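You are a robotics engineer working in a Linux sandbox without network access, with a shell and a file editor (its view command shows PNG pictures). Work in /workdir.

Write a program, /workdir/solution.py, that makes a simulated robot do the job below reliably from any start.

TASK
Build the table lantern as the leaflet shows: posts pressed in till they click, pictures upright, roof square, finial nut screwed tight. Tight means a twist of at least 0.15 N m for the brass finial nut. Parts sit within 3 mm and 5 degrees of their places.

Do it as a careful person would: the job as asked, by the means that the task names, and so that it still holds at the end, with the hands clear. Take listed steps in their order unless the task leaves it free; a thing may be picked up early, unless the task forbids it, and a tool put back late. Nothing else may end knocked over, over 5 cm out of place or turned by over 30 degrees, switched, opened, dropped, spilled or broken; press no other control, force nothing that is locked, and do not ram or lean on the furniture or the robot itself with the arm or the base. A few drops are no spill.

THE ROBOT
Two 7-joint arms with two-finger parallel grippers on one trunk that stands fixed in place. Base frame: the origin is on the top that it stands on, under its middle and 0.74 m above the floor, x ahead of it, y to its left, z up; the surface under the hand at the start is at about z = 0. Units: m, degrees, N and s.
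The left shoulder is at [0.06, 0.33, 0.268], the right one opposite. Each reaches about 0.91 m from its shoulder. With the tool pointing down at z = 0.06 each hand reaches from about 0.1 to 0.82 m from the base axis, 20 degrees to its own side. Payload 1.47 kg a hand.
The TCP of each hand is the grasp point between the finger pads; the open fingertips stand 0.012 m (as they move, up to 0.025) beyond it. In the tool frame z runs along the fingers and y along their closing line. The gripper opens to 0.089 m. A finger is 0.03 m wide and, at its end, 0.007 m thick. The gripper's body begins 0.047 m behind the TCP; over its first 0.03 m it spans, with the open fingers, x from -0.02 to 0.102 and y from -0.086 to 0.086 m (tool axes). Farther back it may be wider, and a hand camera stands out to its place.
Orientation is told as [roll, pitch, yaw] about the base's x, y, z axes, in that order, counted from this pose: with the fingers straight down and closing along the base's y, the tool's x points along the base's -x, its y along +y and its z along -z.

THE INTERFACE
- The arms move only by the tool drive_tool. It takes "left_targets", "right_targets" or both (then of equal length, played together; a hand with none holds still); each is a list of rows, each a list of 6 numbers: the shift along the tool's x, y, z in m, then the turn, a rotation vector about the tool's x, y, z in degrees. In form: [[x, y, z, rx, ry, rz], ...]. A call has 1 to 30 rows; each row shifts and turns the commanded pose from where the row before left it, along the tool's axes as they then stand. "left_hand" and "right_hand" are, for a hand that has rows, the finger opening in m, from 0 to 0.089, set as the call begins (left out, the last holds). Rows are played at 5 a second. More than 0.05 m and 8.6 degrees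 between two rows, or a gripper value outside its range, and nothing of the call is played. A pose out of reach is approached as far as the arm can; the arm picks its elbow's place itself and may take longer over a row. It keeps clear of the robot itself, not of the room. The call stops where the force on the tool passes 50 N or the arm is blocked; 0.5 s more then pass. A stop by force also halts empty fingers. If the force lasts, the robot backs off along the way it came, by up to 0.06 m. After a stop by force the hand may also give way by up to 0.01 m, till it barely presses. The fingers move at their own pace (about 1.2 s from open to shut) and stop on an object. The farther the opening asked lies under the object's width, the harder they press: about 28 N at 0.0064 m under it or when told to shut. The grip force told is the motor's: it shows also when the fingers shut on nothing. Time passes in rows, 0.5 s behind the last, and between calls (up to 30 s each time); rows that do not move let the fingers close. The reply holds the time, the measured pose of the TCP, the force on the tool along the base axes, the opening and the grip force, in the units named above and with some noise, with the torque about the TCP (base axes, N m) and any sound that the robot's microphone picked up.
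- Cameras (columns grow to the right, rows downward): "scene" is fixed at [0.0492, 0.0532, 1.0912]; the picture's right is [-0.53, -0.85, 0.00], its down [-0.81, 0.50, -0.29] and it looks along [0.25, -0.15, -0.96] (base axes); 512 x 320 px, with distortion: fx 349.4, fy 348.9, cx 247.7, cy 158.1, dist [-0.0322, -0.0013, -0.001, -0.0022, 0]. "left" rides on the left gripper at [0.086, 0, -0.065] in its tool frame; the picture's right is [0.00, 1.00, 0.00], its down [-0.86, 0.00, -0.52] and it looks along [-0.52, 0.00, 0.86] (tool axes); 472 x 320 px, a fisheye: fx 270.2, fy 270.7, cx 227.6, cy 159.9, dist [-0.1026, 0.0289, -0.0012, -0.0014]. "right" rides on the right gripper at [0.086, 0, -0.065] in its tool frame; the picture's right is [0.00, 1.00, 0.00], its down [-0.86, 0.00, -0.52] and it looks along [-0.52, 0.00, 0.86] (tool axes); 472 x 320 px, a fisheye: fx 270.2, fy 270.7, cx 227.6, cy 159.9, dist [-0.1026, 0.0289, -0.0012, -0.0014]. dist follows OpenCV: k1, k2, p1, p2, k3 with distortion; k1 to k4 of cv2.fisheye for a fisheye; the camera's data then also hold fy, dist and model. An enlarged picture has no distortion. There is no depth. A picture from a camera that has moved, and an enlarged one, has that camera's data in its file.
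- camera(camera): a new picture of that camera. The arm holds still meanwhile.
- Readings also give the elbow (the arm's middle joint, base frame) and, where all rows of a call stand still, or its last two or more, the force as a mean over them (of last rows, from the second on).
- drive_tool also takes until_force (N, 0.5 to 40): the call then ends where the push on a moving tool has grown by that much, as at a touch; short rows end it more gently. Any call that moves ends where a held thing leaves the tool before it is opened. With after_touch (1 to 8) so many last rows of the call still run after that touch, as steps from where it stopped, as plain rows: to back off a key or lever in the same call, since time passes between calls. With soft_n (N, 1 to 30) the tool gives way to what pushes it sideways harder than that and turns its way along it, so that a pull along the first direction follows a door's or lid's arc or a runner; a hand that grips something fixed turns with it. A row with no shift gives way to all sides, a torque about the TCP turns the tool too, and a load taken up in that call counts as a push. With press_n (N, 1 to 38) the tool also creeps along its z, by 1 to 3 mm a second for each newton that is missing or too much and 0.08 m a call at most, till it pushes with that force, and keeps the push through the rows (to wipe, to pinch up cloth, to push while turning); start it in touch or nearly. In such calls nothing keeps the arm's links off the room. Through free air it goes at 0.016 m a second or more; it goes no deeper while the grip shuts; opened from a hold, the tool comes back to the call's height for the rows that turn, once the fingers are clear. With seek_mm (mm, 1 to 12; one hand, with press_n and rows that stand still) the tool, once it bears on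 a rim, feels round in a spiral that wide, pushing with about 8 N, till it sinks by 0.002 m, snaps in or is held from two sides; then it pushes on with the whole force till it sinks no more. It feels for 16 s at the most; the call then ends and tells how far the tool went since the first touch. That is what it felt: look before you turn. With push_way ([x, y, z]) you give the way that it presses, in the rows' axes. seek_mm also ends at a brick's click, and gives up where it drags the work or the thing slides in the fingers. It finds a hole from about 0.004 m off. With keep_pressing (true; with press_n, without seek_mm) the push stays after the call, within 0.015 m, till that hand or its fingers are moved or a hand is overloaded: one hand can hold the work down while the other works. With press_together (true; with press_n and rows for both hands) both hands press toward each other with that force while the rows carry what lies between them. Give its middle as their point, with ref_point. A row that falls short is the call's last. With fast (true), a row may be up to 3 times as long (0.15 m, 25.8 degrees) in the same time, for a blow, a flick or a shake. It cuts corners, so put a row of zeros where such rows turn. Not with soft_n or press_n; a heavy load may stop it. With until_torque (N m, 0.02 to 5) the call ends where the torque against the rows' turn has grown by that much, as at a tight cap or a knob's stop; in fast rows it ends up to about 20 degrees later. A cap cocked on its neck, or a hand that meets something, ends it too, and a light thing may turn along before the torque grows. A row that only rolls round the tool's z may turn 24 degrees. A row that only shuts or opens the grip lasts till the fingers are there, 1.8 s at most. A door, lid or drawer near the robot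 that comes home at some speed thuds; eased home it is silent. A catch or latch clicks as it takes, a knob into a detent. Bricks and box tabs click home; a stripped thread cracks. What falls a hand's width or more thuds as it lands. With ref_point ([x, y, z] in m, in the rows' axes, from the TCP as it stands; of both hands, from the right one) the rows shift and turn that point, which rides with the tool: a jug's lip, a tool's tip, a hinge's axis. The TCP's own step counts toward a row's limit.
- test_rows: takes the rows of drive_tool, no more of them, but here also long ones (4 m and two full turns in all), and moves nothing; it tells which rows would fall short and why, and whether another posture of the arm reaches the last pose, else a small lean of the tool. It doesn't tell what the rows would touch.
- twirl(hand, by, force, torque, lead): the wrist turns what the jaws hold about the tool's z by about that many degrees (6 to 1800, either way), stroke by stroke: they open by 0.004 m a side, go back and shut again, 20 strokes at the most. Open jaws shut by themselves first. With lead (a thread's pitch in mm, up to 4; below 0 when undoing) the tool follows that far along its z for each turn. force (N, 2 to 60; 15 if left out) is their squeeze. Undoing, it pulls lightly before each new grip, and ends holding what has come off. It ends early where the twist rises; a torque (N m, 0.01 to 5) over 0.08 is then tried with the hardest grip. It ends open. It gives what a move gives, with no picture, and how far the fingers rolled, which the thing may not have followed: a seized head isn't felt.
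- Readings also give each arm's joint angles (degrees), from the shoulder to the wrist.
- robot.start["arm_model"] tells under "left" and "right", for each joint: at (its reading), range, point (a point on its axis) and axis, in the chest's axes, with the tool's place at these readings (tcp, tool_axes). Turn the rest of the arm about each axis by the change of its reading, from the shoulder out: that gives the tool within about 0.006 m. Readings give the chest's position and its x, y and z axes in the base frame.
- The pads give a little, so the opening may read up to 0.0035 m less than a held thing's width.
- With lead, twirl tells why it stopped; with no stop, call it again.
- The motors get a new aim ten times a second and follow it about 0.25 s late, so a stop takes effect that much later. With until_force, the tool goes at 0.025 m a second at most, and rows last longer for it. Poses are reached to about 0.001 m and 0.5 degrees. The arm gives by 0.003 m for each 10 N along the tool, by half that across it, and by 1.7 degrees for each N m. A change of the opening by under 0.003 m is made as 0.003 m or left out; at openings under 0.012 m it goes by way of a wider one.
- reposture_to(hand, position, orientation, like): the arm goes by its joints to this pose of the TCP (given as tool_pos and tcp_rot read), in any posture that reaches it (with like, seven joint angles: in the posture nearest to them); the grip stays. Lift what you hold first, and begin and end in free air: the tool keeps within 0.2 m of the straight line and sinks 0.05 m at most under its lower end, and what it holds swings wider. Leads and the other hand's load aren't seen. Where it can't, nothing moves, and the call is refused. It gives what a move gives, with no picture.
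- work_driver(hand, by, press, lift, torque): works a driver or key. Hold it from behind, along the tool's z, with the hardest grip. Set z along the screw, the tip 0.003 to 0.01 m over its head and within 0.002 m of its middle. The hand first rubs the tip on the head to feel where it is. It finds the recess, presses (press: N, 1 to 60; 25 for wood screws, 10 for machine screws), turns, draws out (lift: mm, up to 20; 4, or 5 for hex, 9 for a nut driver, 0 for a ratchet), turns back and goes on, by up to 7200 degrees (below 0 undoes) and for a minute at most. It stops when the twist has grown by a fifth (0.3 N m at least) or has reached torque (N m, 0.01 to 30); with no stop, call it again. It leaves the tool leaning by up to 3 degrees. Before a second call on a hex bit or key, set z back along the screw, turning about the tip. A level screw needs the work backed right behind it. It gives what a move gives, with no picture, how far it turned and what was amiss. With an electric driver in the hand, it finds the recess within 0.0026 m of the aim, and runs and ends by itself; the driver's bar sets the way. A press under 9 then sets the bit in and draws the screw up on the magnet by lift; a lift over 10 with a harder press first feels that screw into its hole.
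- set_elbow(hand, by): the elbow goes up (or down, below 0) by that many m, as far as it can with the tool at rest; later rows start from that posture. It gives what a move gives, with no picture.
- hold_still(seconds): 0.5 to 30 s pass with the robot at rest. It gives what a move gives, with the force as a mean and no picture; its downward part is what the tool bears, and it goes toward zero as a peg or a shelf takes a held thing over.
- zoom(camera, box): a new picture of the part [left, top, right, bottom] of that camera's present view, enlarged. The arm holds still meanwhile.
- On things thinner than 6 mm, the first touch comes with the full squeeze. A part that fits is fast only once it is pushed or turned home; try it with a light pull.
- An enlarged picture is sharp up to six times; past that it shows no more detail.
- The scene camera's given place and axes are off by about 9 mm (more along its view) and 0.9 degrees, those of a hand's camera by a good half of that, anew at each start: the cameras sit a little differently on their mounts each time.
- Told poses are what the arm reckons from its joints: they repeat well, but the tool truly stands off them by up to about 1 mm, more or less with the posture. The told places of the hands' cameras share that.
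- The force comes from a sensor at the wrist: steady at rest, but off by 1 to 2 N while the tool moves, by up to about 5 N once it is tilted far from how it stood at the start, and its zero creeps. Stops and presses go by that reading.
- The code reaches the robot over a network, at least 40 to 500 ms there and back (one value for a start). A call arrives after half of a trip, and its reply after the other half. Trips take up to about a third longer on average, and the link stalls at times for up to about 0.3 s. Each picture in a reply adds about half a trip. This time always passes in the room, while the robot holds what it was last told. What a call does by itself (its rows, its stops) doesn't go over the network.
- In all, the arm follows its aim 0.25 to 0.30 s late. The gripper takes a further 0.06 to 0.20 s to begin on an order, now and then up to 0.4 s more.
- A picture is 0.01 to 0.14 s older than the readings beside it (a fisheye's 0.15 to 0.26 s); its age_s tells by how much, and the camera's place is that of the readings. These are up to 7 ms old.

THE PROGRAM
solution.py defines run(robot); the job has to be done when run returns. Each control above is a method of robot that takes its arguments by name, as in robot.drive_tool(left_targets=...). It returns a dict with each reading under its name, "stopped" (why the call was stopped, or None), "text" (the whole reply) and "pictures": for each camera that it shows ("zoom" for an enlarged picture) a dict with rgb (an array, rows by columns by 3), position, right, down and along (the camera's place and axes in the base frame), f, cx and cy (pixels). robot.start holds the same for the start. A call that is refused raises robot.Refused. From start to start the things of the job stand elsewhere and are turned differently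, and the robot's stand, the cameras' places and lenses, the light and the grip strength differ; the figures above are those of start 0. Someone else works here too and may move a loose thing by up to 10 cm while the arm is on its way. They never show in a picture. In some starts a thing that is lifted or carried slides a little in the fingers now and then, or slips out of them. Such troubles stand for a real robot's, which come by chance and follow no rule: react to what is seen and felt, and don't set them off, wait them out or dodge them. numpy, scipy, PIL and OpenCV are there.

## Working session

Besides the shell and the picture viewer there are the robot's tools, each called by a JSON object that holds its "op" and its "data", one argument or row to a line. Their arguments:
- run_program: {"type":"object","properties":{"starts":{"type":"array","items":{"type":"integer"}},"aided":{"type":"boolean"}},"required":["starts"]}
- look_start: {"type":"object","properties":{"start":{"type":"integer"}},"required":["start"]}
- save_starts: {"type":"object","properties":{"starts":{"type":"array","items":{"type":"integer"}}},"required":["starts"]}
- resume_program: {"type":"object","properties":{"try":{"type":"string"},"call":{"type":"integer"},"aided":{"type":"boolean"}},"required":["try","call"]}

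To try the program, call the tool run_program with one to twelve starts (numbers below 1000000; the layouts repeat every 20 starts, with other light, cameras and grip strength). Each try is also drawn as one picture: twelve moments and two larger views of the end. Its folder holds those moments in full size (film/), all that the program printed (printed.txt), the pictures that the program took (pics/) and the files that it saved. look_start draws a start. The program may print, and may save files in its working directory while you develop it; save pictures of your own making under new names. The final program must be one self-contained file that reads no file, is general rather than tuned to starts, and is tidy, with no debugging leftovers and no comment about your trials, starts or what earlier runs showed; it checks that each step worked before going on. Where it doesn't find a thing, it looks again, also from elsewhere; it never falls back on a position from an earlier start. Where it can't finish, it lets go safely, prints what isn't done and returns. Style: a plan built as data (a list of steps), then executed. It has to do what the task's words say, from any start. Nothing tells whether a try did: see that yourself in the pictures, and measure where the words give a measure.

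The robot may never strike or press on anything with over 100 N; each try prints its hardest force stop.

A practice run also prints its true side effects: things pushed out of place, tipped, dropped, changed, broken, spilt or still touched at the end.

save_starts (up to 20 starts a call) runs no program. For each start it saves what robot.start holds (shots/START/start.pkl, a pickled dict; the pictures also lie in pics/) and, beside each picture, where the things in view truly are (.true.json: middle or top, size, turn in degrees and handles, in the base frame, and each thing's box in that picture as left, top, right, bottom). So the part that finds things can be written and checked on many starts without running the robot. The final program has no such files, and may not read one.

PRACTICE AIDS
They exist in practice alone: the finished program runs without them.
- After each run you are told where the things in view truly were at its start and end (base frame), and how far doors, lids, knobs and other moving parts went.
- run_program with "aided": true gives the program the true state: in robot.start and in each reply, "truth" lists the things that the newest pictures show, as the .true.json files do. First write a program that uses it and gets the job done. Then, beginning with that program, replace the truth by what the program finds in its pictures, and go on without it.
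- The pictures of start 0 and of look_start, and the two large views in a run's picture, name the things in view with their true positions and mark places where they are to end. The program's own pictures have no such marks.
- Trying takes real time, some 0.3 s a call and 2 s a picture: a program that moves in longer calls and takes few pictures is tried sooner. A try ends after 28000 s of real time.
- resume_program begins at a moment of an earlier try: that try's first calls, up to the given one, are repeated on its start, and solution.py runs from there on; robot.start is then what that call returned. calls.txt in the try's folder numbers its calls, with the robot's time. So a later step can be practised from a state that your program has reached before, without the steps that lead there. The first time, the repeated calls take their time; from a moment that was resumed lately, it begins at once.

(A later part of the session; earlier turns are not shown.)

{"op": "run_program", "data": {
  "starts": [23,29,32,33,35,36,38,21],
  "aided": true
}}

```text
start 23: the program ran to its end; ended at 609 s after 241 calls; force stops 2, the hardest at 68 N; side effects: none; picture: runs/023_start23/film.png
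truly, at the start (base frame, m): lantern base middle [0.284, -0.016, 0.015], turned -130.0 degrees; painted panel middle [0.231, -0.211, 0.076], turned -90.0 degrees; painted panel middle [0.275, -0.211, 0.076], turned -90.0 degrees; painted panel middle [0.323, -0.211, 0.076], turned -90.0 degrees; painted panel middle [0.371, -0.211, 0.076], turned -90.0 degrees; brass candle socket middle [0.38, 0.204, 0.017], turned 70.0 degrees; battery candle middle [0.304, 0.338, 0.04], turned -99.0 degrees; lantern top frame middle [0.297, -0.44, 0.036], turned 104.0 degrees; lantern roof middle [0.603, -0.381, 0.022], turned 5.0 degrees; lantern post middle [0.496, 0.263, 0.092], turned -100.0 degrees; lantern post middle [0.487, 0.214, 0.092], turned -100.0 degrees; lantern post middle [0.479, 0.165, 0.092], turned -100.0 degrees; lantern post middle [0.47, 0.116, 0.092], turned -100.0 degrees; brass finial nut middle [0.123, 0.125, 0.015], turned 123.0 degrees; post holder middle [0.483, 0.19, 0.011], turned -100.0 degrees; panel holder middle [0.301, -0.211, 0.015], turned -90.0 degrees
truly, at the end (base frame, m): lantern base middle [0.284, -0.016, 0.015], turned -130.0 degrees; painted panel middle [0.231, -0.211, 0.076], turned -90.0 degrees; painted panel middle [0.275, -0.211, 0.076], turned -90.0 degrees; painted panel middle [0.323, -0.211, 0.076], turned -90.0 degrees; painted panel middle [0.371, -0.211, 0.076], turned -90.0 degrees; brass candle socket middle [0.284, -0.016, 0.031], turned 103.0 degrees; battery candle middle [0.415, 0.182, 0.019], turned -42.0 degrees; lantern top frame middle [0.297, -0.44, 0.036], turned 104.0 degrees; lantern roof middle [0.603, -0.381, 0.022], turned 5.0 degrees; lantern post middle [0.496, 0.263, 0.092], turned -100.0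 degrees; lantern post middle [0.489, 0.226, 0.092], turned -100.0 degrees; lantern post middle [0.479, 0.165, 0.092], turned -100.0 degrees; lantern post middle [0.47, 0.116, 0.092], turned -100.0 degrees; brass finial nut middle [0.123, 0.125, 0.015], turned 123.0 degrees
DROP socket [290.0 5.7 219.8 | [ 17.2 -30.5] yaw 50.6]
socket: dropped on purpose
DROP candle [356.8 93.2 219.0 | [ -6.3 -24.4] yaw -46.6]
candle: dropped on purpose
candle: the left hand did not get where it was sent
candle: the left hand did not get where it was sent
candle: the left hand did not get where it was sent
candle: the left hand did not get where it was sent
candle: the left hand did not get where it was sent
candle: the left hand did not get where it was sent
Stopped, as the left hand did not get where it was sent. Not done: candle, post 1, post 2, post 3.
cpu 205

start 29: the program ran to its end; ended at 1031 s after 405 calls; force stops 5, the hardest at 59 N; side effects: none; picture: runs/023_start29/film.png
truly, at the start (base frame, m): lantern base middle [0.256, -0.13, 0.015], turned -101.0 degrees; painted panel middle [0.288, -0.31, 0.076], turned -92.0 degrees; painted panel middle [0.332, -0.311, 0.076], turned -92.0 degrees; painted panel middle [0.38, -0.312, 0.076], turned -92.0 degrees; painted panel middle [0.428, -0.313, 0.076], turned -92.0 degrees; brass candle socket middle [0.395, 0.247, 0.017], turned 85.0 degrees; battery candle middle [0.412, -0.123, 0.04], turned 119.0 degrees; lantern top frame middle [0.229, -0.49, 0.036], turned 94.0 degrees; lantern roof middle [0.56, -0.549, 0.022], turned 162.0 degrees; lantern post middle [0.428, 0.159, 0.092], turned -86.0 degrees; lantern post middle [0.432, 0.109, 0.092], turned -86.0 degrees; lantern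 post middle [0.435, 0.059, 0.092], turned -86.0 degrees; lantern post middle [0.438, 0.009, 0.092], turned -86.0 degrees; brass finial nut middle [0.244, 0.052, 0.015], turned 124.0 degrees; post holder middle [0.433, 0.084, 0.011], turned -86.0 degrees; panel holder middle [0.358, -0.311, 0.015], turned -92.0 degrees
truly, at the end (base frame, m): lantern base middle [0.256, -0.13, 0.015], turned -101.0 degrees; painted panel middle [0.285, -0.307, 0.076], turned -92.0 degrees; painted panel middle [0.332, -0.309, 0.076], turned -92.0 degrees; painted panel middle [0.379, -0.31, 0.075], turned -92.0 degrees; painted panel middle [0.427, -0.312, 0.075], turned -92.0 degrees; brass candle socket middle [0.257, -0.13, 0.031], turned 34.0 degrees; battery candle middle [0.425, -0.212, 0.019], turned -167.0 degrees; lantern top frame middle [0.229, -0.49, 0.036], turned 94.0 degrees; lantern roof middle [0.56, -0.549, 0.022], turned 162.0 degrees; lantern post middle [0.428, 0.159, 0.092], turned -86.0 degrees; lantern post middle [0.432, 0.109, 0.092], turned -86.0 degrees; lantern post middle [0.435, 0.059, 0.092], turned -86.0 degrees; lantern post middle [0.438, 0.009, 0.092], turned -86.0 degrees; brass finial nut middle [0.244, 0.052, 0.015], turned 124.0 degrees
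DROP socket [312.0 -65.1 220.2 | [-34.1   9.1] yaw -31.4]
socket: dropped on purpose
DROP candle [399.5 -145.7 192.6 | [-21.4  12.8] yaw -0.1]
candle: dropped on purpose
candle: the fingers met something on the way to the candle
candle: the fingers met something on the way to the candle
candle: the right hand did not get where it was sent
candle: the fingers met something on the way to the candle
candle: the right hand did not get where it was sent
candle: the fingers met something on the way to the candle
Stopped, as the fingers met something on the way to the candle. Not done: candle, post 1, post 2, post 3.
cpu 357

start 32: the program ran to its end; ended at 1794 s after 720 calls; force stops 0; side effects: none; picture: runs/023_start32/film.png
truly, at the start (base frame, m): lantern base middle [0.273, -0.189, 0.015], turned 68.0 degrees; painted panel middle [0.252, -0.411, 0.076], turned -75.0 degrees; painted panel middle [0.295, -0.4, 0.076], turned -75.0 degrees; painted panel middle [0.341, -0.387, 0.076], turned -75.0 degrees; painted panel middle [0.387, -0.375, 0.076], turned -75.0 degrees; brass candle socket middle [0.102, -0.014, 0.017], turned -153.0 degrees; battery candle middle [0.318, 0.146, 0.04], turned 57.0 degrees; lantern top frame middle [0.111, -0.564, 0.036], turned -58.0 degrees; lantern roof middle [0.389, -0.627, 0.022], turned -142.0 degrees; lantern post middle [0.448, 0.081, 0.092], turned -90.0 degrees; lantern post middle [0.449, 0.031, 0.092], turned -90.0 degrees; lantern post middle [0.449, -0.019, 0.092], turned -90.0 degrees; lantern post middle [0.449, -0.069, 0.092], turned -90.0 degrees; brass finial nut middle [0.264, -0.036, 0.015], turned 27.0 degrees; post holder middle [0.449, 0.006, 0.011], turned -90.0 degrees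; leaflet middle [0.617, -0.205, 0.133], turned -88.0 degrees
truly, at the end (base frame, m): lantern base middle [0.273, -0.189, 0.015], turned 68.0 degrees; painted panel middle [0.192, -0.392, 0.075], turned -97.0 degrees; painted panel middle [0.246, -0.398, 0.075], turned -97.0 degrees; painted panel middle [0.294, -0.404, 0.075], turned -97.0 degrees; painted panel middle [0.334, -0.408, 0.075], turned -97.0 degrees; brass candle socket middle [0.274, -0.189, 0.031], turned 56.0 degrees; battery candle middle [0.274, -0.189, 0.059], turned 38.0 degrees; lantern top frame middle [0.111, -0.564, 0.036], turned -58.0 degrees; lantern roof middle [0.389, -0.627, 0.022], turned -142.0 degrees; lantern post middle [0.448, 0.081, 0.092], turned -90.0 degrees; lantern post middle [0.449, 0.031, 0.092], turned -90.0 degrees; lantern post middle [0.449, -0.018, 0.092], turned -90.0 degrees; lantern post middle [0.449, -0.13, 0.009], turned -65.0 degrees; brass finial nut middle [0.264, -0.036, 0.015], turned 27.0 degrees; panel holder middle [0.266, -0.401, 0.015], turned -97.0 degrees; red tape gun middle [0.284, 0.784, 0.029], turned 10.0 degrees
socket: the socket is not where it was
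DROP socket [281.7 -167.0 161.6 | [30.6 17.6] yaw -51.5]
socket: dropped on purpose
DROP candle [348.3 55.8 218.7 | [ 21.7 -12.6] yaw -6.3]
candle: dropped on purpose
candle: the candle does not go in
candle: the candle does not go in
candle: the part does not settle
DROP post 1 [391.3 -193.6 218.3 | [  0.1 -14.9] yaw -99.1]
post 1: dropped on purpose
post 1: the fingers met something on the way to the post
post 1: the fingers met something on the way to the post
post 1: the post is not where it was
post 1: no post is within reach
post 1: the fingers met something on the way to the post
post 1: no post is within reach
Stopped, as no post is within reach. Not done: post 1, post 2, post 3.
cpu 1370

start 33: the program ran to its end; ended at 883 s after 376 calls; force stops 3, the hardest at 54 N; side effects: none; picture: runs/023_start33/film.png
truly, at the start (base frame, m): lantern base middle [0.226, -0.057, 0.015], turned -175.0 degrees; painted panel middle [0.217, -0.273, 0.076], turned -81.0 degrees; painted panel middle [0.26, -0.266, 0.076], turned -81.0 degrees; painted panel middle [0.308, -0.259, 0.076], turned -81.0 degrees; painted panel middle [0.355, -0.252, 0.076], turned -81.0 degrees; brass candle socket middle [0.296, 0.298, 0.017], turned 127.0 degrees; battery candle middle [0.424, -0.066, 0.04], turned -119.0 degrees; lantern top frame middle [0.254, -0.456, 0.036], turned -114.0 degrees; lantern roof middle [0.528, -0.526, 0.022], turned 114.0 degrees; lantern post middle [0.39, 0.182, 0.092], turned -96.0 degrees; lantern post middle [0.385, 0.133, 0.092], turned -96.0 degrees; lantern post middle [0.38, 0.083, 0.092], turned -96.0 degrees; lantern post middle [0.375, 0.033, 0.092], turned -96.0 degrees; brass finial nut middle [0.217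, 0.069, 0.015], turned -38.0 degrees; leaflet middle [0.593, -0.154, 0.133], turned -93.0 degrees; post holder middle [0.383, 0.108, 0.011], turned -96.0 degrees
truly, at the end (base frame, m): lantern base middle [0.226, -0.057, 0.015], turned -175.0 degrees; painted panel middle [0.217, -0.273, 0.076], turned -81.0 degrees; painted panel middle [0.26, -0.266, 0.076], turned -81.0 degrees; painted panel middle [0.307, -0.259, 0.076], turned -81.0 degrees; painted panel middle [0.361, -0.252, 0.075], turned -81.0 degrees; brass candle socket middle [0.227, -0.056, 0.031], turned -14.0 degrees; battery candle middle [0.321, -0.07, 0.019], turned 5.0 degrees; lantern top frame middle [0.254, -0.456, 0.036], turned -114.0 degrees; lantern roof middle [0.528, -0.526, 0.022], turned 114.0 degrees; lantern post middle [0.39, 0.182, 0.092], turned -96.0 degrees; lantern post middle [0.385, 0.133, 0.092], turned -96.0 degrees; lantern post middle [0.38, 0.083, 0.092], turned -96.0 degrees; lantern post middle [0.375, 0.033, 0.092], turned -96.0 degrees; brass finial nut middle [0.217, 0.069, 0.015], turned -38.0 degrees; red tape gun middle [0.234, 0.834, 0.029], turned 10.0 degrees
DROP socket [202.0 -59.3 160.7 | [-30.3  17.1] yaw -55.2]
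socket: dropped on purpose
DROP candle [417.6 -42.0 218.3 | [24.3  6.5] yaw -0.1]
candle: dropped on purpose
candle: the fingers met something on the way to the candle
candle: the fingers met something on the way to the candle
candle: the right hand did not get where it was sent
candle: the fingers met something on the way to the candle
candle: the right hand did not get where it was sent
candle: the fingers met something on the way to the candle
Stopped, as the fingers met something on the way to the candle. Not done: candle, post 1, post 2, post 3.
cpu 310

start 35: the program ran to its end; ended at 1768 s after 585 calls; force stops 6, the hardest at 72 N; side effects: none; picture: runs/023_start35/film.png
truly, at the start (base frame, m): lantern base middle [0.256, -0.096, 0.015], turned 179.0 degrees; painted panel middle [0.216, -0.285, 0.076], turned -74.0 degrees; painted panel middle [0.258, -0.274, 0.076], turned -74.0 degrees; painted panel middle [0.304, -0.261, 0.076], turned -74.0 degrees; painted panel middle [0.35, -0.248, 0.076], turned -74.0 degrees; brass candle socket middle [0.206, 0.062, 0.017], turned -147.0 degrees; battery candle middle [0.447, -0.207, 0.04], turned 0.0 degrees; lantern top frame middle [0.236, -0.46, 0.036], turned -83.0 degrees; lantern roof middle [0.447, -0.622, 0.022], turned 135.0 degrees; lantern post middle [0.431, 0.186, 0.092], turned -128.0 degrees; lantern post middle [0.4, 0.147, 0.092], turned -128.0 degrees; lantern post middle [0.37, 0.107, 0.092], turned -128.0 degrees; lantern post middle [0.339, 0.068, 0.092], turned -128.0 degrees; brass finial nut middle [0.202, 0.214, 0.015], turned -105.0 degrees; post holder middle [0.385, 0.127, 0.011], turned -128.0 degrees; panel holder middle [0.283, -0.267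, 0.015], turned -74.0 degrees
truly, at the end (base frame, m): lantern base middle [0.256, -0.096, 0.015], turned 179.0 degrees; painted panel middle [0.216, -0.285, 0.076], turned -74.0 degrees; painted panel middle [0.258, -0.274, 0.076], turned -74.0 degrees; painted panel middle [0.304, -0.261, 0.076], turned -74.0 degrees; painted panel middle [0.35, -0.248, 0.076], turned -74.0 degrees; brass candle socket middle [0.256, -0.097, 0.031], turned -145.0 degrees; battery candle middle [0.256, -0.098, 0.059], turned 155.0 degrees; lantern top frame middle [0.236, -0.46, 0.036], turned -83.0 degrees; lantern roof middle [0.447, -0.622, 0.022], turned 135.0 degrees; lantern post middle [0.431, 0.186, 0.092], turned -128.0 degrees; lantern post middle [0.4, 0.147, 0.092], turned -128.0 degrees; lantern post middle [0.37, 0.107, 0.092], turned -128.0 degrees; lantern post middle [0.248, 0.031, 0.009], turned 103.0 degrees; brass finial nut middle [0.202, 0.214, 0.015], turned -105.0 degrees
socket: the fingers did not close on the socket
DROP socket [204.5 -4.2 220.6 | [-33.6  -9. ] yaw -10.1]
socket: dropped on purpose
DROP candle [473.5 -207.3 218.8 | [ -0.2 -25.2] yaw 0.1]
candle: dropped on purpose
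DROP post 1 [297.0 58.9 217.8 | [ 0.1 14.8] yaw -113.1]
post 1: dropped on purpose
post 1: the post was not found
post 1: no post is within reach
post 1: no post is within reach
post 1: no post is within reach
post 1: no post is within reach
post 1: no post is within reach
Stopped, as no post is within reach. Not done: post 1, post 2, post 3.
cpu 1474

start 36: the program ran to its end; ended at 1560 s after 609 calls; force stops 11, the hardest at 117 N; side effects: none; picture: runs/023_start36/film.png
truly, at the start (base frame, m): lantern base middle [0.333, -0.142, 0.015], turned 87.0 degrees; painted panel middle [0.335, -0.291, 0.076], turned -91.0 degrees; painted panel middle [0.379, -0.293, 0.076], turned -91.0 degrees; painted panel middle [0.427, -0.294, 0.076], turned -91.0 degrees; painted panel middle [0.475, -0.295, 0.076], turned -91.0 degrees; brass candle socket middle [0.473, -0.048, 0.017], turned 127.0 degrees; battery candle middle [0.522, 0.209, 0.04], turned 125.0 degrees; lantern top frame middle [0.268, -0.511, 0.036], turned 154.0 degrees; lantern roof middle [0.535, -0.475, 0.022], turned -104.0 degrees; lantern post middle [0.334, 0.236, 0.092], turned -65.0 degrees; lantern post middle [0.355, 0.191, 0.092], turned -65.0 degrees; lantern post middle [0.375, 0.145, 0.092], turned -65.0 degrees; lantern post middle [0.396, 0.1, 0.092], turned -65.0 degrees; brass finial nut middle [0.487, 0.028, 0.015], turned -24.0 degrees; leaflet middle [0.646, -0.135, 0.133], turned -91.0 degrees; post holder middle [0.365, 0.168, 0.011], turned -65.0 degrees
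truly, at the end (base frame, m): lantern base middle [0.333, -0.142, 0.015], turned 87.0 degrees; painted panel middle [0.334, -0.302, 0.083], turned -92.0 degrees; painted panel middle [0.378, -0.293, 0.076], turned -91.0 degrees; painted panel middle [0.426, -0.294, 0.076], turned -91.0 degrees; painted panel middle [0.471, -0.295, 0.075], turned -91.0 degrees; brass candle socket middle [0.333, -0.142, 0.031], turned 98.0 degrees; battery candle middle [0.334, -0.142, 0.059], turned 122.0 degrees; lantern top frame middle [0.268, -0.511, 0.036], turned 154.0 degrees; lantern roof middle [0.535, -0.475, 0.022], turned -104.0 degrees; lantern post middle [0.334, 0.236, 0.092], turned -65.0 degrees; lantern post middle [0.355, 0.19, 0.092], turned -65.0 degrees; lantern post middle [0.375, 0.145, 0.092], turned -65.0 degrees; lantern post middle [0.328, 0.071, 0.009], turned 23.0 degrees; brass finial nut middle [0.488, 0.028, 0.015], turned -24.0 degrees
DROP socket [340.0 -118.9 190.1 | [34.  -8.9] yaw -3.1]
socket: dropped on purpose
DROP candle [490.3 16.8 219.6 | [-12.7 -21.9] yaw -21.7]
candle: dropped on purpose
candle: the candle does not go in
DROP post 1 [399.7 1.8 217.5 | [  0.1 -15.1] yaw -75.0]
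post 1: dropped on purpose
post 1: the post is not where it was
post 1: no post is within reach
post 1: the fingers met something on the way to the post
post 1: the post is not where it was
post 1: the post is not where it was
post 1: the fingers met something on the way to the post
Stopped, as the fingers met something on the way to the post. Not done: post 1, post 2, post 3.
cpu 1257

start 38: the program ran to its end; ended at 890 s after 389 calls; force stops 0; side effects: none; picture: runs/023_start38/film.png
truly, at the start (base frame, m): lantern base middle [0.321, -0.126, 0.015], turned 98.0 degrees; painted panel middle [0.28, -0.29, 0.076], turned -90.0 degrees; painted panel middle [0.324, -0.29, 0.076], turned -90.0 degrees; painted panel middle [0.372, -0.29, 0.076], turned -90.0 degrees; painted panel middle [0.42, -0.29, 0.076], turned -90.0 degrees; brass candle socket middle [0.516, 0.229, 0.017], turned 120.0 degrees; battery candle middle [0.221, 0.005, 0.04], turned 142.0 degrees; lantern top frame middle [0.248, -0.471, 0.036], turned 65.0 degrees; lantern roof middle [0.526, -0.555, 0.022], turned -82.0 degrees; lantern post middle [0.374, 0.226, 0.092], turned -77.0 degrees; lantern post middle [0.385, 0.177, 0.092], turned -77.0 degrees; lantern post middle [0.396, 0.129, 0.092], turned -77.0 degrees; lantern post middle [0.407, 0.08, 0.092], turned -77.0 degrees; brass finial nut middle [0.28, 0.105, 0.015], turned -81.0 degrees; leaflet middle [0.598, -0.145, 0.133], turned -92.0 degrees; panel holder middle [0.35, -0.29, 0.015], turned -90.0 degrees
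truly, at the end (base frame, m): lantern base middle [0.321, -0.126, 0.015], turned 98.0 degrees; painted panel middle [0.28, -0.29, 0.076], turned -90.0 degrees; painted panel middle [0.324, -0.29, 0.076], turned -90.0 degrees; painted panel middle [0.372, -0.29, 0.076], turned -90.0 degrees; painted panel middle [0.42, -0.29, 0.076], turned -90.0 degrees; brass candle socket middle [0.322, -0.126, 0.031], turned 82.0 degrees; battery candle middle [0.204, -0.091, 0.019], turned 169.0 degrees; lantern top frame middle [0.248, -0.471, 0.036], turned 65.0 degrees; lantern roof middle [0.526, -0.555, 0.022], turned -82.0 degrees; lantern post middle [0.374, 0.226, 0.092], turned -77.0 degrees; lantern post middle [0.385, 0.177, 0.092], turned -77.0 degrees; lantern post middle [0.396, 0.129, 0.092], turned -77.0 degrees; lantern post middle [0.407, 0.08, 0.092], turned -77.0 degrees; brass finial nut middle [0.28, 0.105, 0.015], turned -81.0 degrees
DROP socket [300.0 -135.7 161.1 | [-30.3  17.1] yaw -36.7]
socket: dropped on purpose
DROP candle [245.8 11.7 218.5 | [  6.3 -24.2] yaw 0.1]
candle: dropped on purpose
candle: no candle is within reach
candle: no candle is within reach
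candle: no candle is within reach
candle: no candle is within reach
candle: no candle is within reach
candle: no candle is within reach
Stopped, as no candle is within reach. Not done: candle, post 1, post 2, post 3.
cpu 325

start 21: the program ran to its end; ended at 1073 s after 592 calls; force stops 0; side effects: none; picture: runs/023_start21/film.png
truly, at the start (base frame, m): lantern base middle [0.414, -0.15, 0.015], turned 124.0 degrees; painted panel middle [0.238, -0.329, 0.076], turned -90.0 degrees; painted panel middle [0.282, -0.329, 0.076], turned -90.0 degrees; painted panel middle [0.33, -0.329, 0.076], turned -90.0 degrees; painted panel middle [0.378, -0.329, 0.076], turned -90.0 degrees; brass candle socket middle [0.243, -0.222, 0.017], turned -66.0 degrees; battery candle middle [0.503, 0.024, 0.04], turned -121.0 degrees; lantern top frame middle [0.338, -0.557, 0.036], turned -175.0 degrees; lantern roof middle [0.545, -0.512, 0.022], turned 51.0 degrees; lantern post middle [0.4, 0.19, 0.092], turned -102.0 degrees; lantern post middle [0.39, 0.141, 0.092], turned -102.0 degrees; lantern post middle [0.38, 0.092, 0.092], turned -102.0 degrees; lantern post middle [0.37, 0.043, 0.092], turned -102.0 degrees; brass finial nut middle [0.142, -0.082, 0.015], turned -127.0 degrees; post holder middle [0.385, 0.116, 0.011], turned -102.0 degrees; panel holder middle [0.308, -0.329, 0.015], turned -90.0 degrees
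truly, at the end (base frame, m): lantern base middle [0.414, -0.15, 0.015], turned 124.0 degrees; painted panel middle [0.238, -0.33, 0.076], turned -91.0 degrees; painted panel middle [0.281, -0.331, 0.076], turned -91.0 degrees; painted panel middle [0.329, -0.331, 0.076], turned -91.0 degrees; painted panel middle [0.376, -0.333, 0.075], turned -91.0 degrees; brass candle socket middle [0.413, -0.15, 0.031], turned -71.0 degrees; battery candle middle [0.457, -0.145, 0.048], turned 173.0 degrees; lantern top frame middle [0.338, -0.557, 0.036], turned -175.0 degrees; lantern roof middle [0.545, -0.512, 0.022], turned 51.0 degrees; lantern post middle [0.4, 0.19, 0.092], turned -102.0 degrees; lantern post middle [0.39, 0.141, 0.092], turned -102.0 degrees; lantern post middle [0.38, 0.092, 0.092], turned -102.0 degrees; lantern post middle [0.37, 0.043, 0.092], turned -102.0 degrees; brass finial nut middle [0.142, -0.082, 0.015], turned -127.0 degrees; red tape gun middle [0.284, 0.834, 0.029], turned 10.0 degrees; panel holder middle [0.308, -0.331, 0.015], turned -91.0 degrees
DROP socket [372.5 -178.1 220.5 | [-22.    5.8] yaw -9.1]
socket: dropped on purpose
DROP candle [460.4 -56.0 219.2 | [-17.7  17.6] yaw -3.6]
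candle: dropped on purpose
candle: the fingers met something on the way to the candle
candle: the candle does not go in
candle: the candle does not go in
candle: the candle does not go in
candle: the candle does not go in
candle: the candle does not go in
Stopped, as the candle does not go in. Not done: candle, post 1, post 2, post 3.
cpu 270
```

```bash
cd /workdir; for s in 23 29 33 35 36; do echo == $s; grep -n -B3 "N)\| N\b" runs/023_start$s/dev.txt | grep -v "test:" | grep "chose\|leant\|force on\|struck\|hit\| N" | sed -e 's/ T=\[[^]]*\]//' -e 's/; the commanded.*//' | cut -c1-290 | head -4; done
```

```text
== 23
203-    chose left [431.3 199.4 31.0 | [ 0.1 46.3] yaw 47.5] lean 45 polar [ 0.39 66.86] room 0.0 cost 78.4
205:  #233 586s drive l5 left_hand=0.06 p=[490.9,251.0,129.4] r=[-2.7,43.6,45.6] F=[1.2,1.3,0.0] o=60.0 g=0.1 J=[13,26,-21,104,36,89,-156] stops so far: 1,the hardest at 68 N / stopped in row 4 (left hand): the force on the tool passed its limit at 68 N (the readings are from after the sto
208:  #234 590s drive l18  p=[272.8,584.3,380.4] r=[0.5,0.1,110.1] F=[1.2,0.1,-0.4] o=60.0 g=0.1 J=[-10,-32,-28,117,-14,92,-104] stops so far: 1,the hardest at 68 N
209-    chose left [431.3 199.4 31.0 | [ 0.1 46.3] yaw 47.5] lean 45 polar [ 0.39 66.86] room 0.0 cost 82.2
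== 29
166:  #183 437s drive r5 until_force=6 p=[446.1,-254.1,106.1] r=[-0.1,-13.8,102.4] F=[-0.3,1.0,3.9] o=59.5 g=0.1 J=[-29,-2,34,141,22,44,67] stops so far: 1,the hardest at 54 N / stopped in row 1 (right hand): the force on the tool passed its limit at 54 N (the readings are from after the s
169:  #184 442s drive r18  p=[269.5,-585.8,374.9] r=[-0.3,-0.5,109.8] F=[-0.3,-0.2,-0.5] o=59.5 g=0.1 J=[-47,-27,-3,119,-1,89,21] stops so far: 1,the hardest at 54 N
170:  #185 443s drive r1  p=[272.6,-583.2,379.8] r=[0.0,0.0,109.9] F=[-0.2,-0.2,-0.7] o=59.5 g=0.1 J=[-47,-28,-2,118,-1,89,21] stops so far: 1,the hardest at 54 N
171:  #187 450s drive r30 right_hand=0.089 p=[421.3,-211.8,409.8] r=[0.2,19.9,-26.3] F=[0.2,-0.8,-0.6] o=88.3 g=0.1 J=[13,-4,-3,90,12,109,-141] stops so far: 1,the hardest at 54 N
== 33
251:  #304 726s drive l21 left_hand=0.089 p=[634.2,569.9,310.1] r=[0.3,0.0,159.3] F=[-5.1,0.0,0.5] o=88.9 g=0.0 J=[-26,33,5,58,-2,89,-42] left hand out of reach,approached as far as the arm can: row 17 (row 17: the arm is stretched; short by 0.017 m and 3.0 degrees) / stops so far: 1,the h
256:  #310 727s drive l6 left_hand=0.089 p=[637.6,574.9,308.8] r=[-0.3,1.2,156.7] F=[-0.8,0.1,-0.6] o=88.9 g=0.0 J=[-26,33,5,59,-2,87,-45] left hand out of reach,approached as far as the arm can: row 2 (row 2: the arm is stretched; short by 0.026 m and 4.0 degrees) / stops so far: 2,the ha
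261:  #316 728s drive l6 left_hand=0.089 p=[639.3,579.4,308.4] r=[-0.7,1.3,154.5] F=[-0.4,1.0,-0.6] o=88.9 g=0.0 J=[-27,33,5,58,-2,87,-48] left hand out of reach,approached as far as the arm can: row 2 (row 2: the arm is stretched; short by 0.025 m and 4.0 degrees) / stops so far: 3,the ha
263:  #318 737s drive l12  p=[271.0,580.9,383.2] r=[0.0,-0.7,-178.5] F=[0.4,0.4,-0.3] o=88.9 g=0.1 J=[-40,-28,-7,117,-4,91,-45] stops so far: 3,the hardest at 54 N
== 35
262:  #293 733s drive r15 right_hand=0.089 p=[696.4,-321.2,315.5] r=[2.6,1.9,-148.5] F=[0.0,-1.5,-0.8] o=88.9 g=0.0 J=[-15,36,29,57,-18,88,-22] stops so far: 1,the hardest at 63 N / stopped in row 11 (right hand): the force on the tool passed its limit at 63 N (the readings are from after 
263:  #296 735s drive r18 right_hand=0.089 p=[692.1,-320.9,333.7] r=[4.5,6.7,-174.8] F=[-0.1,-2.1,-1.1] o=88.9 g=0.1 J=[-13,29,24,64,-16,82,4] stops so far: 2,the hardest at 63 N / stopped in row 7 (right hand): the force on the tool passed its limit at 53 N (the readings are from after th
265:  #299 770s drive r15 right_hand=0.089 p=[627.6,-292.3,312.5] r=[-1.2,0.6,-92.5] F=[0.6,-1.0,0.3] o=88.9 g=0.0 J=[-26,24,40,77,-14,86,-75] stops so far: 2,the hardest at 63 N
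266:  #302 774s drive r15 right_hand=0.089 p=[676.7,-336.0,309.9] r=[-0.4,-0.5,-172.1] F=[0.5,-0.9,0.4] o=88.9 g=0.1 J=[-15,33,23,60,-12,90,-2] stops so far: 2,the hardest at 63 N
== 36
160:  #180 398s drive l18  p=[338.6,-133.6,142.2] r=[-1.7,69.6,55.7] F=[1.0,2.5,-1.1] o=36.7 g=27.0 J=[-27,61,74,124,24,31,-112] the left forearm leant on something,up to 22 N
161:  #181 400s drive l3  p=[341.7,-137.7,144.7] r=[-5.7,69.6,51.8] F=[1.1,3.0,-1.3] o=36.7 g=26.4 J=[-26,62,74,124,23,31,-112] the left forearm leant on something,up to 56 N / hardest press of base,trunk or arm so far: 55 N / stops so far: 1 / stopped in row 3 (left hand): the arm was blo
162:  #182 401s drive l22 until_force=4 p=[344.8,-143.5,147.0] r=[-10.6,69.5,47.2] F=[1.7,2.8,-1.2] o=36.7 g=26.5 J=[-25,62,74,123,23,30,-113] the left forearm leant on something,up to 58 N / hardest press of base,trunk or arm so far: 57 N / stops so far: 2 / stopped in row 5 (left hand): 
164:  #183 403s drive l23 until_force=9 p=[347.2,-149.3,149.4] r=[-15.7,69.3,42.1] F=[1.4,2.6,-1.4] o=36.7 g=26.6 J=[-25,63,74,122,22,30,-114] the left forearm leant on something,up to 58 N / hardest press of base,trunk or arm so far: 57 N / stops so far: 3 / stopped in row 5 (left hand): 
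```

```bash
cd /workdir && wc -l dev/src/* && cat dev/build.py && cat dev/src/a_geom.py
```

```text
  323 dev/src/a_geom.py
  200 dev/src/b_vision.py
  143 dev/src/c_find.py
  188 dev/src/d_hand.py
  547 dev/src/e_job.py
  113 dev/src/z_dev.py
 1514 total
import sys,glob
parts=sorted(glob.glob('/workdir/dev/src/[a-y]_*.py'))
src=''.join(open(p).read() for p in parts)
extra=[a for a in sys.argv[1:] if a.endswith('.py')]
for e in extra: src+='\n'+open(e).read()
if 'final' not in sys.argv: src+=open('/workdir/dev/src/z_dev.py').read()
compile(src,'solution.py','exec')
open('/workdir/solution.py','w').write(src)
print('built',len(src.split('\n')),'lines')
"""Builds the table lantern of the leaflet: socket, candle, posts, panels, top frame, roof, nut.

Parts are found in the hand cameras by colour and measured by fitting their edges. Each camera is
first calibrated on the lantern's base. Lengths are in metres, angles in radians unless named.
"""
import contextlib
import functools
import itertools
from collections import Counter, namedtuple

import cv2
import numpy as np
from scipy.spatial import ConvexHull
from scipy.spatial.transform import Rotation

DEG = np.pi / 180
QUARTER = np.pi / 2
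MM = 0.001


class Trouble(Exception):
    """A step went wrong in a way that a fresh attempt may mend."""


class Lost(Trouble):
    """A thing is not where it was thought to be."""


# ---------------------------------------------------------------- poses (4 x 4 matrices)

def pose_of(position=(0, 0, 0), turn=(0, 0, 0)):
    pose = np.eye(4)
    pose[:3, :3] = Rotation.from_rotvec(np.array(turn, float)).as_matrix()
    pose[:3, 3] = position
    return pose


def flat(x=0.0, y=0.0, z=0.0, yaw=0.0):
    return pose_of((x, y, z), (0, 0, yaw))


def inverse(pose):
    return np.linalg.inv(pose)


def carry(pose, points):
    return np.asarray(points, float) @ pose[:3, :3].T + pose[:3, 3]


def shifted(pose, shift):
    return pose_of(shift) @ pose


def raised(pose, height):
    return shifted(pose, (0, 0, height))


def turn_of(pose):
    return Rotation.from_matrix(pose[:3, :3]).as_rotvec()


def yaw_of(pose):
    return np.arctan2(pose[1, 0] - pose[0, 1], pose[0, 0] + pose[1, 1])


def lean_of(pose):
    return np.arccos(np.clip(pose[2, 2], -1, 1))


def upright(pose):
    return flat(*pose[:3, 3], yaw_of(pose))


def wrap(angle, period=2 * np.pi):
    return (angle + period / 2) % period - period / 2


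def apart(a, b):
    """Distance between two poses, seen from above."""
    return np.hypot(*(a[:2, 3] - b[:2, 3]))


DOWN = np.diag([-1.0, 1, -1, 1])        # the tool with its fingers down, closing along y
CORNERS = [(1, 1), (-1, 1), (-1, -1), (1, -1)]


# ---------------------------------------------------------------- shapes of the parts

Item = namedtuple("Item", "shape pose")


def line(a, b, count, trim=0.1):
    """Samples of a straight edge: rows of point and direction."""
    a, b = np.array(a, float), np.array(b, float)
    steps = np.linspace(trim, 1 - trim, count)[:, None]
    return np.hstack([a + (b - a) * steps, np.tile((b - a) / np.linalg.norm(b - a), (count, 1))])


def outline(half_x, half_y, z, count, at=(0, 0), trim=0.1):
    ends = [(at[0] + i * half_x, at[1] + j * half_y, z) for i, j in CORNERS]
    return np.vstack([line(ends[k - 1], ends[k], count, trim) for k in range(4)])


def ring(radius, z, count, at=(0, 0)):
    a = np.arange(count) * 2 * np.pi / count
    return np.column_stack([at[0] + radius * np.cos(a), at[1] + radius * np.sin(a), np.full(count, z),
                            -np.sin(a), np.cos(a), np.zeros(count)])


def block(half_x, half_y, low, high, at=(0, 0)):
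    return np.array([(at[0] + i * half_x, at[1] + j * half_y, z) for i, j in CORNERS for z in (low, high)])


def drum(*levels, at=(0, 0)):
    """Corner points of a round body, from pairs of radius and height."""
    return np.vstack([ring(radius, z, 20, at)[:, :3] for radius, z in levels])


def skin_of(solid, spacing=6 * MM):
    """Points spread over the surface of a convex solid."""
    points = []
    for corners in solid[ConvexHull(solid).simplices]:
        count = int(np.ceil(np.linalg.norm(corners - np.roll(corners, 1, axis=0), axis=1).max() / spacing))
        shares = np.array([(i, j, count - i - j) for i in range(count + 1) for j in range(count + 1 - i)])
        points.append(shares @ corners / count)
    points = np.vstack(points)
    return points[np.unique((points / spacing * 2).round(), axis=0, return_index=True)[1]]


def wall_outline(wall, eye):
    """Edge samples where a smooth round wall turns away from the eye: along its bands and round its bends."""
    radii, heights = wall.T
    level = radii[:-1] + np.diff(radii) * (eye[2] - heights[:-1]) / np.diff(heights)
    distance, bearing = np.hypot(*eye[:2]), np.arctan2(eye[1], eye[0])
    for k, ((r0, z0), (r1, z1)) in enumerate(zip(wall, wall[1:])):
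        if distance > abs(level[k]) + 0.15 * abs(eye[2] - z1):
            for a in bearing + np.arccos(level[k] / distance) * np.array([-1, 1]):
                x, y = np.cos(a), np.sin(a)
                yield line((r0 * x, r0 * y, z0), (r1 * x, r1 * y, z1), 8 if z1 - z0 > 0.012 else 4)
        if k:
            bend = ring(r0, z0, int(r0 / 0.00035))
            toward = bend[:, :2] @ eye[:2] / r0
            yield bend[(toward > level[k - 1]) != (toward > level[k])]


def spots(xs, ys, zs):
    return np.array(list(itertools.product(xs, ys, zs)), float)


class Shape:
    """A rigid thing, given in mm: its sharp edges, its convex solids and its round walls.

    A wall is a list of pairs of radius and height. `probes` tell the thing by colour: each is a colour,
    points, and a weight that is negative where the colour should be absent.
    """

    def __init__(self, edges, solids, walls=(), probes=()):
        self.probes = [(colour, points[:, :3] * MM, weight) for colour, points, weight in probes]
        self.colour = probes[0][0] if probes else None
        self.edges = np.vstack(edges) * [MM, MM, MM, 1, 1, 1] if edges else np.zeros((0, 6))
        self.walls = [np.array(wall) * MM for wall in walls]
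        self.solids = [solid * MM for solid in solids]
        self.faces = [np.unique(ConvexHull(solid).equations.round(7), axis=0) for solid in self.solids]
        self.points = np.vstack(self.solids)
        self.top = self.points[:, 2].max()
        self.radius = np.hypot(*self.points[:, :2].T).max()

    def skin(self):
        return np.vstack([skin_of(solid) for solid in self.solids])

    def samples(self, eye):
        """The edges, with the outlines of the round walls as they show from the eye."""
        return np.vstack([self.edges, *(row for wall in self.walls for row in wall_outline(wall, eye))])

    def hides(self, points, eye):
        """Which of the points lie behind this shape, seen from the eye; all in its own frame."""
        hidden = np.zeros(len(points), bool)
        for faces in self.faces:
            start = points @ faces[:, :3].T + faces[:, 3] + 0.25 * MM
            slope = (eye - points) @ faces[:, :3].T
            cross = -start / np.where(np.abs(slope) < 1e-12, 1e-12, slope)
            enters = np.where(slope < 0, cross, 0).max(axis=1)
            leaves = np.where(slope >= 0, cross, 1).min(axis=1)
            hidden |= np.maximum(enters, 0) < np.minimum(leaves, 1)
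        return hidden


class Group:
    """Several shapes fixed to one another, used like one.

    Only edges within the `levels` count, and only the colours of the `marks`, if any are given.
    """

    def __init__(self, items, levels=(-1, 1), marks=()):
        self.items, self.levels = list(items), levels
        marks = marks or self.items
        self.probes = [(colour, carry(pose, points), weight / len(marks))
                       for shape, pose in marks for colour, points, weight in shape.probes]
        self.points = np.vstack([carry(pose, shape.points) for shape, pose in self.items])
        self.top = self.points[:, 2].max()
        self.radius = np.hypot(*self.points[:, :2].T).max()

    @property
    def skin(self):
        return np.vstack([carry(pose, shape.skin) for shape, pose in self.items])

    def samples(self, eye):
        rows = [(shape.samples(carry(inverse(pose), eye)), pose) for shape, pose in self.items]
        edges = np.vstack([np.hstack([carry(pose, e[:, :3]), e[:, 3:] @ pose[:3, :3].T]) for e, pose in rows])
        return edges[(edges[:, 2] >= self.levels[0]) & (edges[:, 2] <= self.levels[1])]

    def hides(self, points, eye):
        return np.any([shape.hides(carry(inverse(pose), points), carry(inverse(pose), eye))
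                       for shape, pose in self.items], axis=0)


def post_edges():
    edges = [ring(2.2, 167, 10), ring(4, 163, 12), outline(6, 6, 0, 4)]
    for i, j in CORNERS:
        edges.append(outline(3.2, 3.2, 153.7, 3, at=(5.8 * i, 5.8 * j), trim=0.25))
        edges.append(line((8.8 * i, 8.8 * j, 14), (8.8 * i, 8.8 * j, 154), 14, 0.03))
        edges.append(line((6 * i, 6 * j, 0), (6 * i, 6 * j, 14), 3))
        edges.append(line((3 * i, 9 * j, 14), (9 * i, 9 * j, 14), 2, 0.3))
        edges.append(line((9 * i, 3 * j, 14), (9 * i, 9 * j, 14), 2, 0.3))
    return edges


HOLES = [(50 * i, 50 * j) for i, j in CORNERS]
BASE = Shape([outline(68, 68, 30, 16, trim=0.05), ring(24, 30, 32)]
             + [outline(6.3, 6.3, 30, 4, hole, 0.25) for hole in HOLES],
             [block(68, 68, 12, 30), block(75, 75, 0, 12)],
             probes=[("red", np.vstack([outline(61, 61, 30, 5), ring(35, 30, 12)]), 1),
                     ("red", outline(84, 84, 30, 5), -0.6), ("red", ring(12, 20, 6), -0.4)])
SOCKET = Shape([ring(23, 34, 40), ring(20, 34, 40), ring(23, 1.5, 40)],
               [drum((23, 1.5), (23, 34), (22, 0))], walls=[[(23, 2), (23, 34)]],
               probes=[("brass", np.vstack([ring(18, 30, 10), ring(8, 20, 3)]), 1), ("brass", ring(36, 20, 10), -1)])
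CANDLE = Shape([ring(17.2, 61, 40), ring(18.5, 1.5, 40)],
               [drum((17.5, 0), (18.5, 1.5), (18.5, 58), (17.2, 61)), drum((2, 61), (4, 68), (0.5, 80))],
               walls=[[(18.5, 2), (18.5, 58)], [(2.5, 62), (4, 68), (0.8, 79)]],
               probes=[("white", np.vstack([ring(12, 60, 8), ring(8, 30, 4)]), 1), ("white", ring(34, 40, 10), -1)])
POST = Shape(post_edges(),
             [block(6, 6, 0, 14), block(5, 5, 14, 154), drum((4, 154), (4, 163), (2.2, 167))]
             + [block(3.2, 3.2, 14, 154, (5.8 * i, 5.8 * j)) for i, j in CORNERS], walls=[[(4, 154), (4, 163)]],
             probes=[("brown", spots([0], [0], range(40, 150, 16)), 1), ("brown", ring(24, 136, 8), -0.5),
                     ("brown", ring(24, 56, 8), -0.5)])
PANEL = Shape([line((-44.5, 1.8 * j, z), (44.5, 1.8 * j, z), 16, 0.03) for j in (-1, 1) for z in (0, 139)]
              + [line((44.5 * i, -1.8, z), (44.5 * i, 1.8, z), 12, 0.3) for i in (-1, 1) for z in (0, 139)]
              + [line((44.5 * i, 1.8 * j, 0), (44.5 * i, 1.8 * j, 139), 14, 0.03) for i, j in CORNERS],
              [block(44.5, 1.8, 0, 139)],
              probes=[("red", spots([-36, -12, 12, 36], [-3, 3], [136]), 1), ("red", spots([-42, 42], [0], [88, 112]), 0.5),
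                      ("red", spots([-24, 0, 24], [-22, 22], [136]), -1), ("red", spots([-58, 58], [0], [112, 136]), -0.4)])
FRAME = Shape([outline(64, 64, 16, 16, trim=0.05), outline(64, 64, 0, 8), ring(2.7, 72, 12)]
              + [outline(14, 36, 16, 8, (26 * i, 0)) for i in (-1, 1)]
              + [ring(4.8, 16, 12, hole) for hole in HOLES],
              [block(12, 64, 0, 16, (x, 0)) for x in (-52, 0, 52)]
              + [block(64, 14, 0, 16, (0, y)) for y in (-50, 50)] + [drum((3, 16), (3, 72))], walls=[[(3, 16), (3, 71)]],
              probes=[("red", outline(56, 56, 16, 5), 1), ("red", outline(76, 76, 16, 5), -0.6),
                      ("red", spots([-26, 26], [-20, 0, 20], [8]), -0.4)])
ROOF = Shape([outline(75, 75, 4, 20, trim=0.03), ring(4, 44, 16), ring(15, 44, 16)],
             [np.vstack([block(75, 75, 0, 4), block(18, 18, 27, 28)]), drum((15, 28), (15, 44))],
             probes=[("black", np.vstack([outline(68, 68, 8, 5), ring(40, 20, 8)]), 1), ("black", outline(86, 86, 0, 5), -1)])
NUT = Shape([ring(12.8, 0, 36), ring(3, 0, 12)],
            [drum((12.8, 0), (12.8, 17), (9, 24), (2, 30))], walls=[[(12.8, 0), (12.8, 17), (9, 24), (2, 30)]],
            probes=[("brass", ring(6, 14, 6), 1), ("brass", ring(22, 14, 10), -1)])
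POST_HOLDER = Shape([outline(100, 30, 22, 16)], [block(100, 30, 0, 22)],
                    probes=[("brown", spots([-125, 125], [0], [56, 136]), -1)])
PANEL_HOLDER = Shape([outline(50, 95, 30, 16)], [block(50, 95, 0, 30)],
                     probes=[("red", spots([-30, 0, 30], [-124, -116, 116, 124], [144]), -2)])
LEAFLET = Shape([line((-97, -210, 0), (-97, 210, 0), 30)],
                [np.vstack([block(97, 210, 0, 2), block(2, 210, 263, 265, (55, 0))])],
                probes=[("white", spots([-97 + 0.57 * z], range(-200, 201, 50), [z]), 1 / 3) for z in (10, 60, 120)]
                + [("white", spots([-112], range(-200, 201, 50), [0]), -0.5), ("white", spots([-80, -60], [-225, 225], [40]), -0.5)])
ROUND = (SOCKET, CANDLE, NUT)

# What is to be found on the table besides the base. Things that stand together form one lot.
LOTS = {
    "leaflet": [Item(LEAFLET, flat())],
    "panels": [Item(PANEL_HOLDER, flat())] + [Item(PANEL, flat(0, y, 0.006)) for y in (-0.072, -0.024, 0.024, 0.072)],
    "posts": [Item(POST_HOLDER, flat())] + [Item(POST, flat(x, 0, 0.008)) for x in (-0.075, -0.025, 0.025, 0.075)],
    "frame": [Item(FRAME, flat())],
    "roof": [Item(ROOF, flat())],
    "candle": [Item(CANDLE, flat())],
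    "socket": [Item(SOCKET, flat())],
    "nut": [Item(NUT, flat())],
}


def fingertip(opening):
    """How far the fingertips stand beyond the TCP."""
    return 0.0255 - 0.0135 * ((opening - 0.012) / 0.077) ** 2


def finger_shape(opening):
    """The fingers in the tool's frame, a little swollen, for telling what they hide."""
    gap, tip = opening / 2 / MM, fingertip(opening) / MM
    solids = []
    for side in (-1, 1):
        solids.append(block(17, 5, tip - 44, tip + 2, (0, side * (gap + 4))))
        solids.append(block(14, 9, tip - 50, tip - 2, (0, side * (gap + 9))))
        solids.append(block(19, 45, -60, tip - 38, (0, side * (gap + 41))))
    return Shape([], solids + [block(37, 60, -120, -44)])


def gripper_boxes(opening):
    """Boxes round the gripper and all the space behind it: from x, to x, half width, and z of the front."""
    half, tip = opening / 2, fingertip(opening)
    return [(-0.016, 0.016, half + 0.009, tip), (-0.016, 0.016, half + 0.019, tip - 0.025),
            (-0.02, 0.02, half + 0.036, tip - 0.048), (-0.037, 0.037, min(half + 0.05, 0.087), -0.04),
            (0, 0.108, 0.03, -0.047), (-0.057, 0.05, 0.055, -0.08)]


def gripper_corners(opening):
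    return np.vstack([spots([back, front], [-side, side], [end]) for back, front, side, end in gripper_boxes(opening)])


def room_for(tool, opening, points):
    """How far the points stay from the gripper."""
    x, y, z = carry(inverse(tool), points).T
    return min(np.linalg.norm(np.maximum([np.maximum(back - x, x - front), np.abs(y) - side, z - end], 0), axis=0).min()
               for back, front, side, end in gripper_boxes(opening))
```

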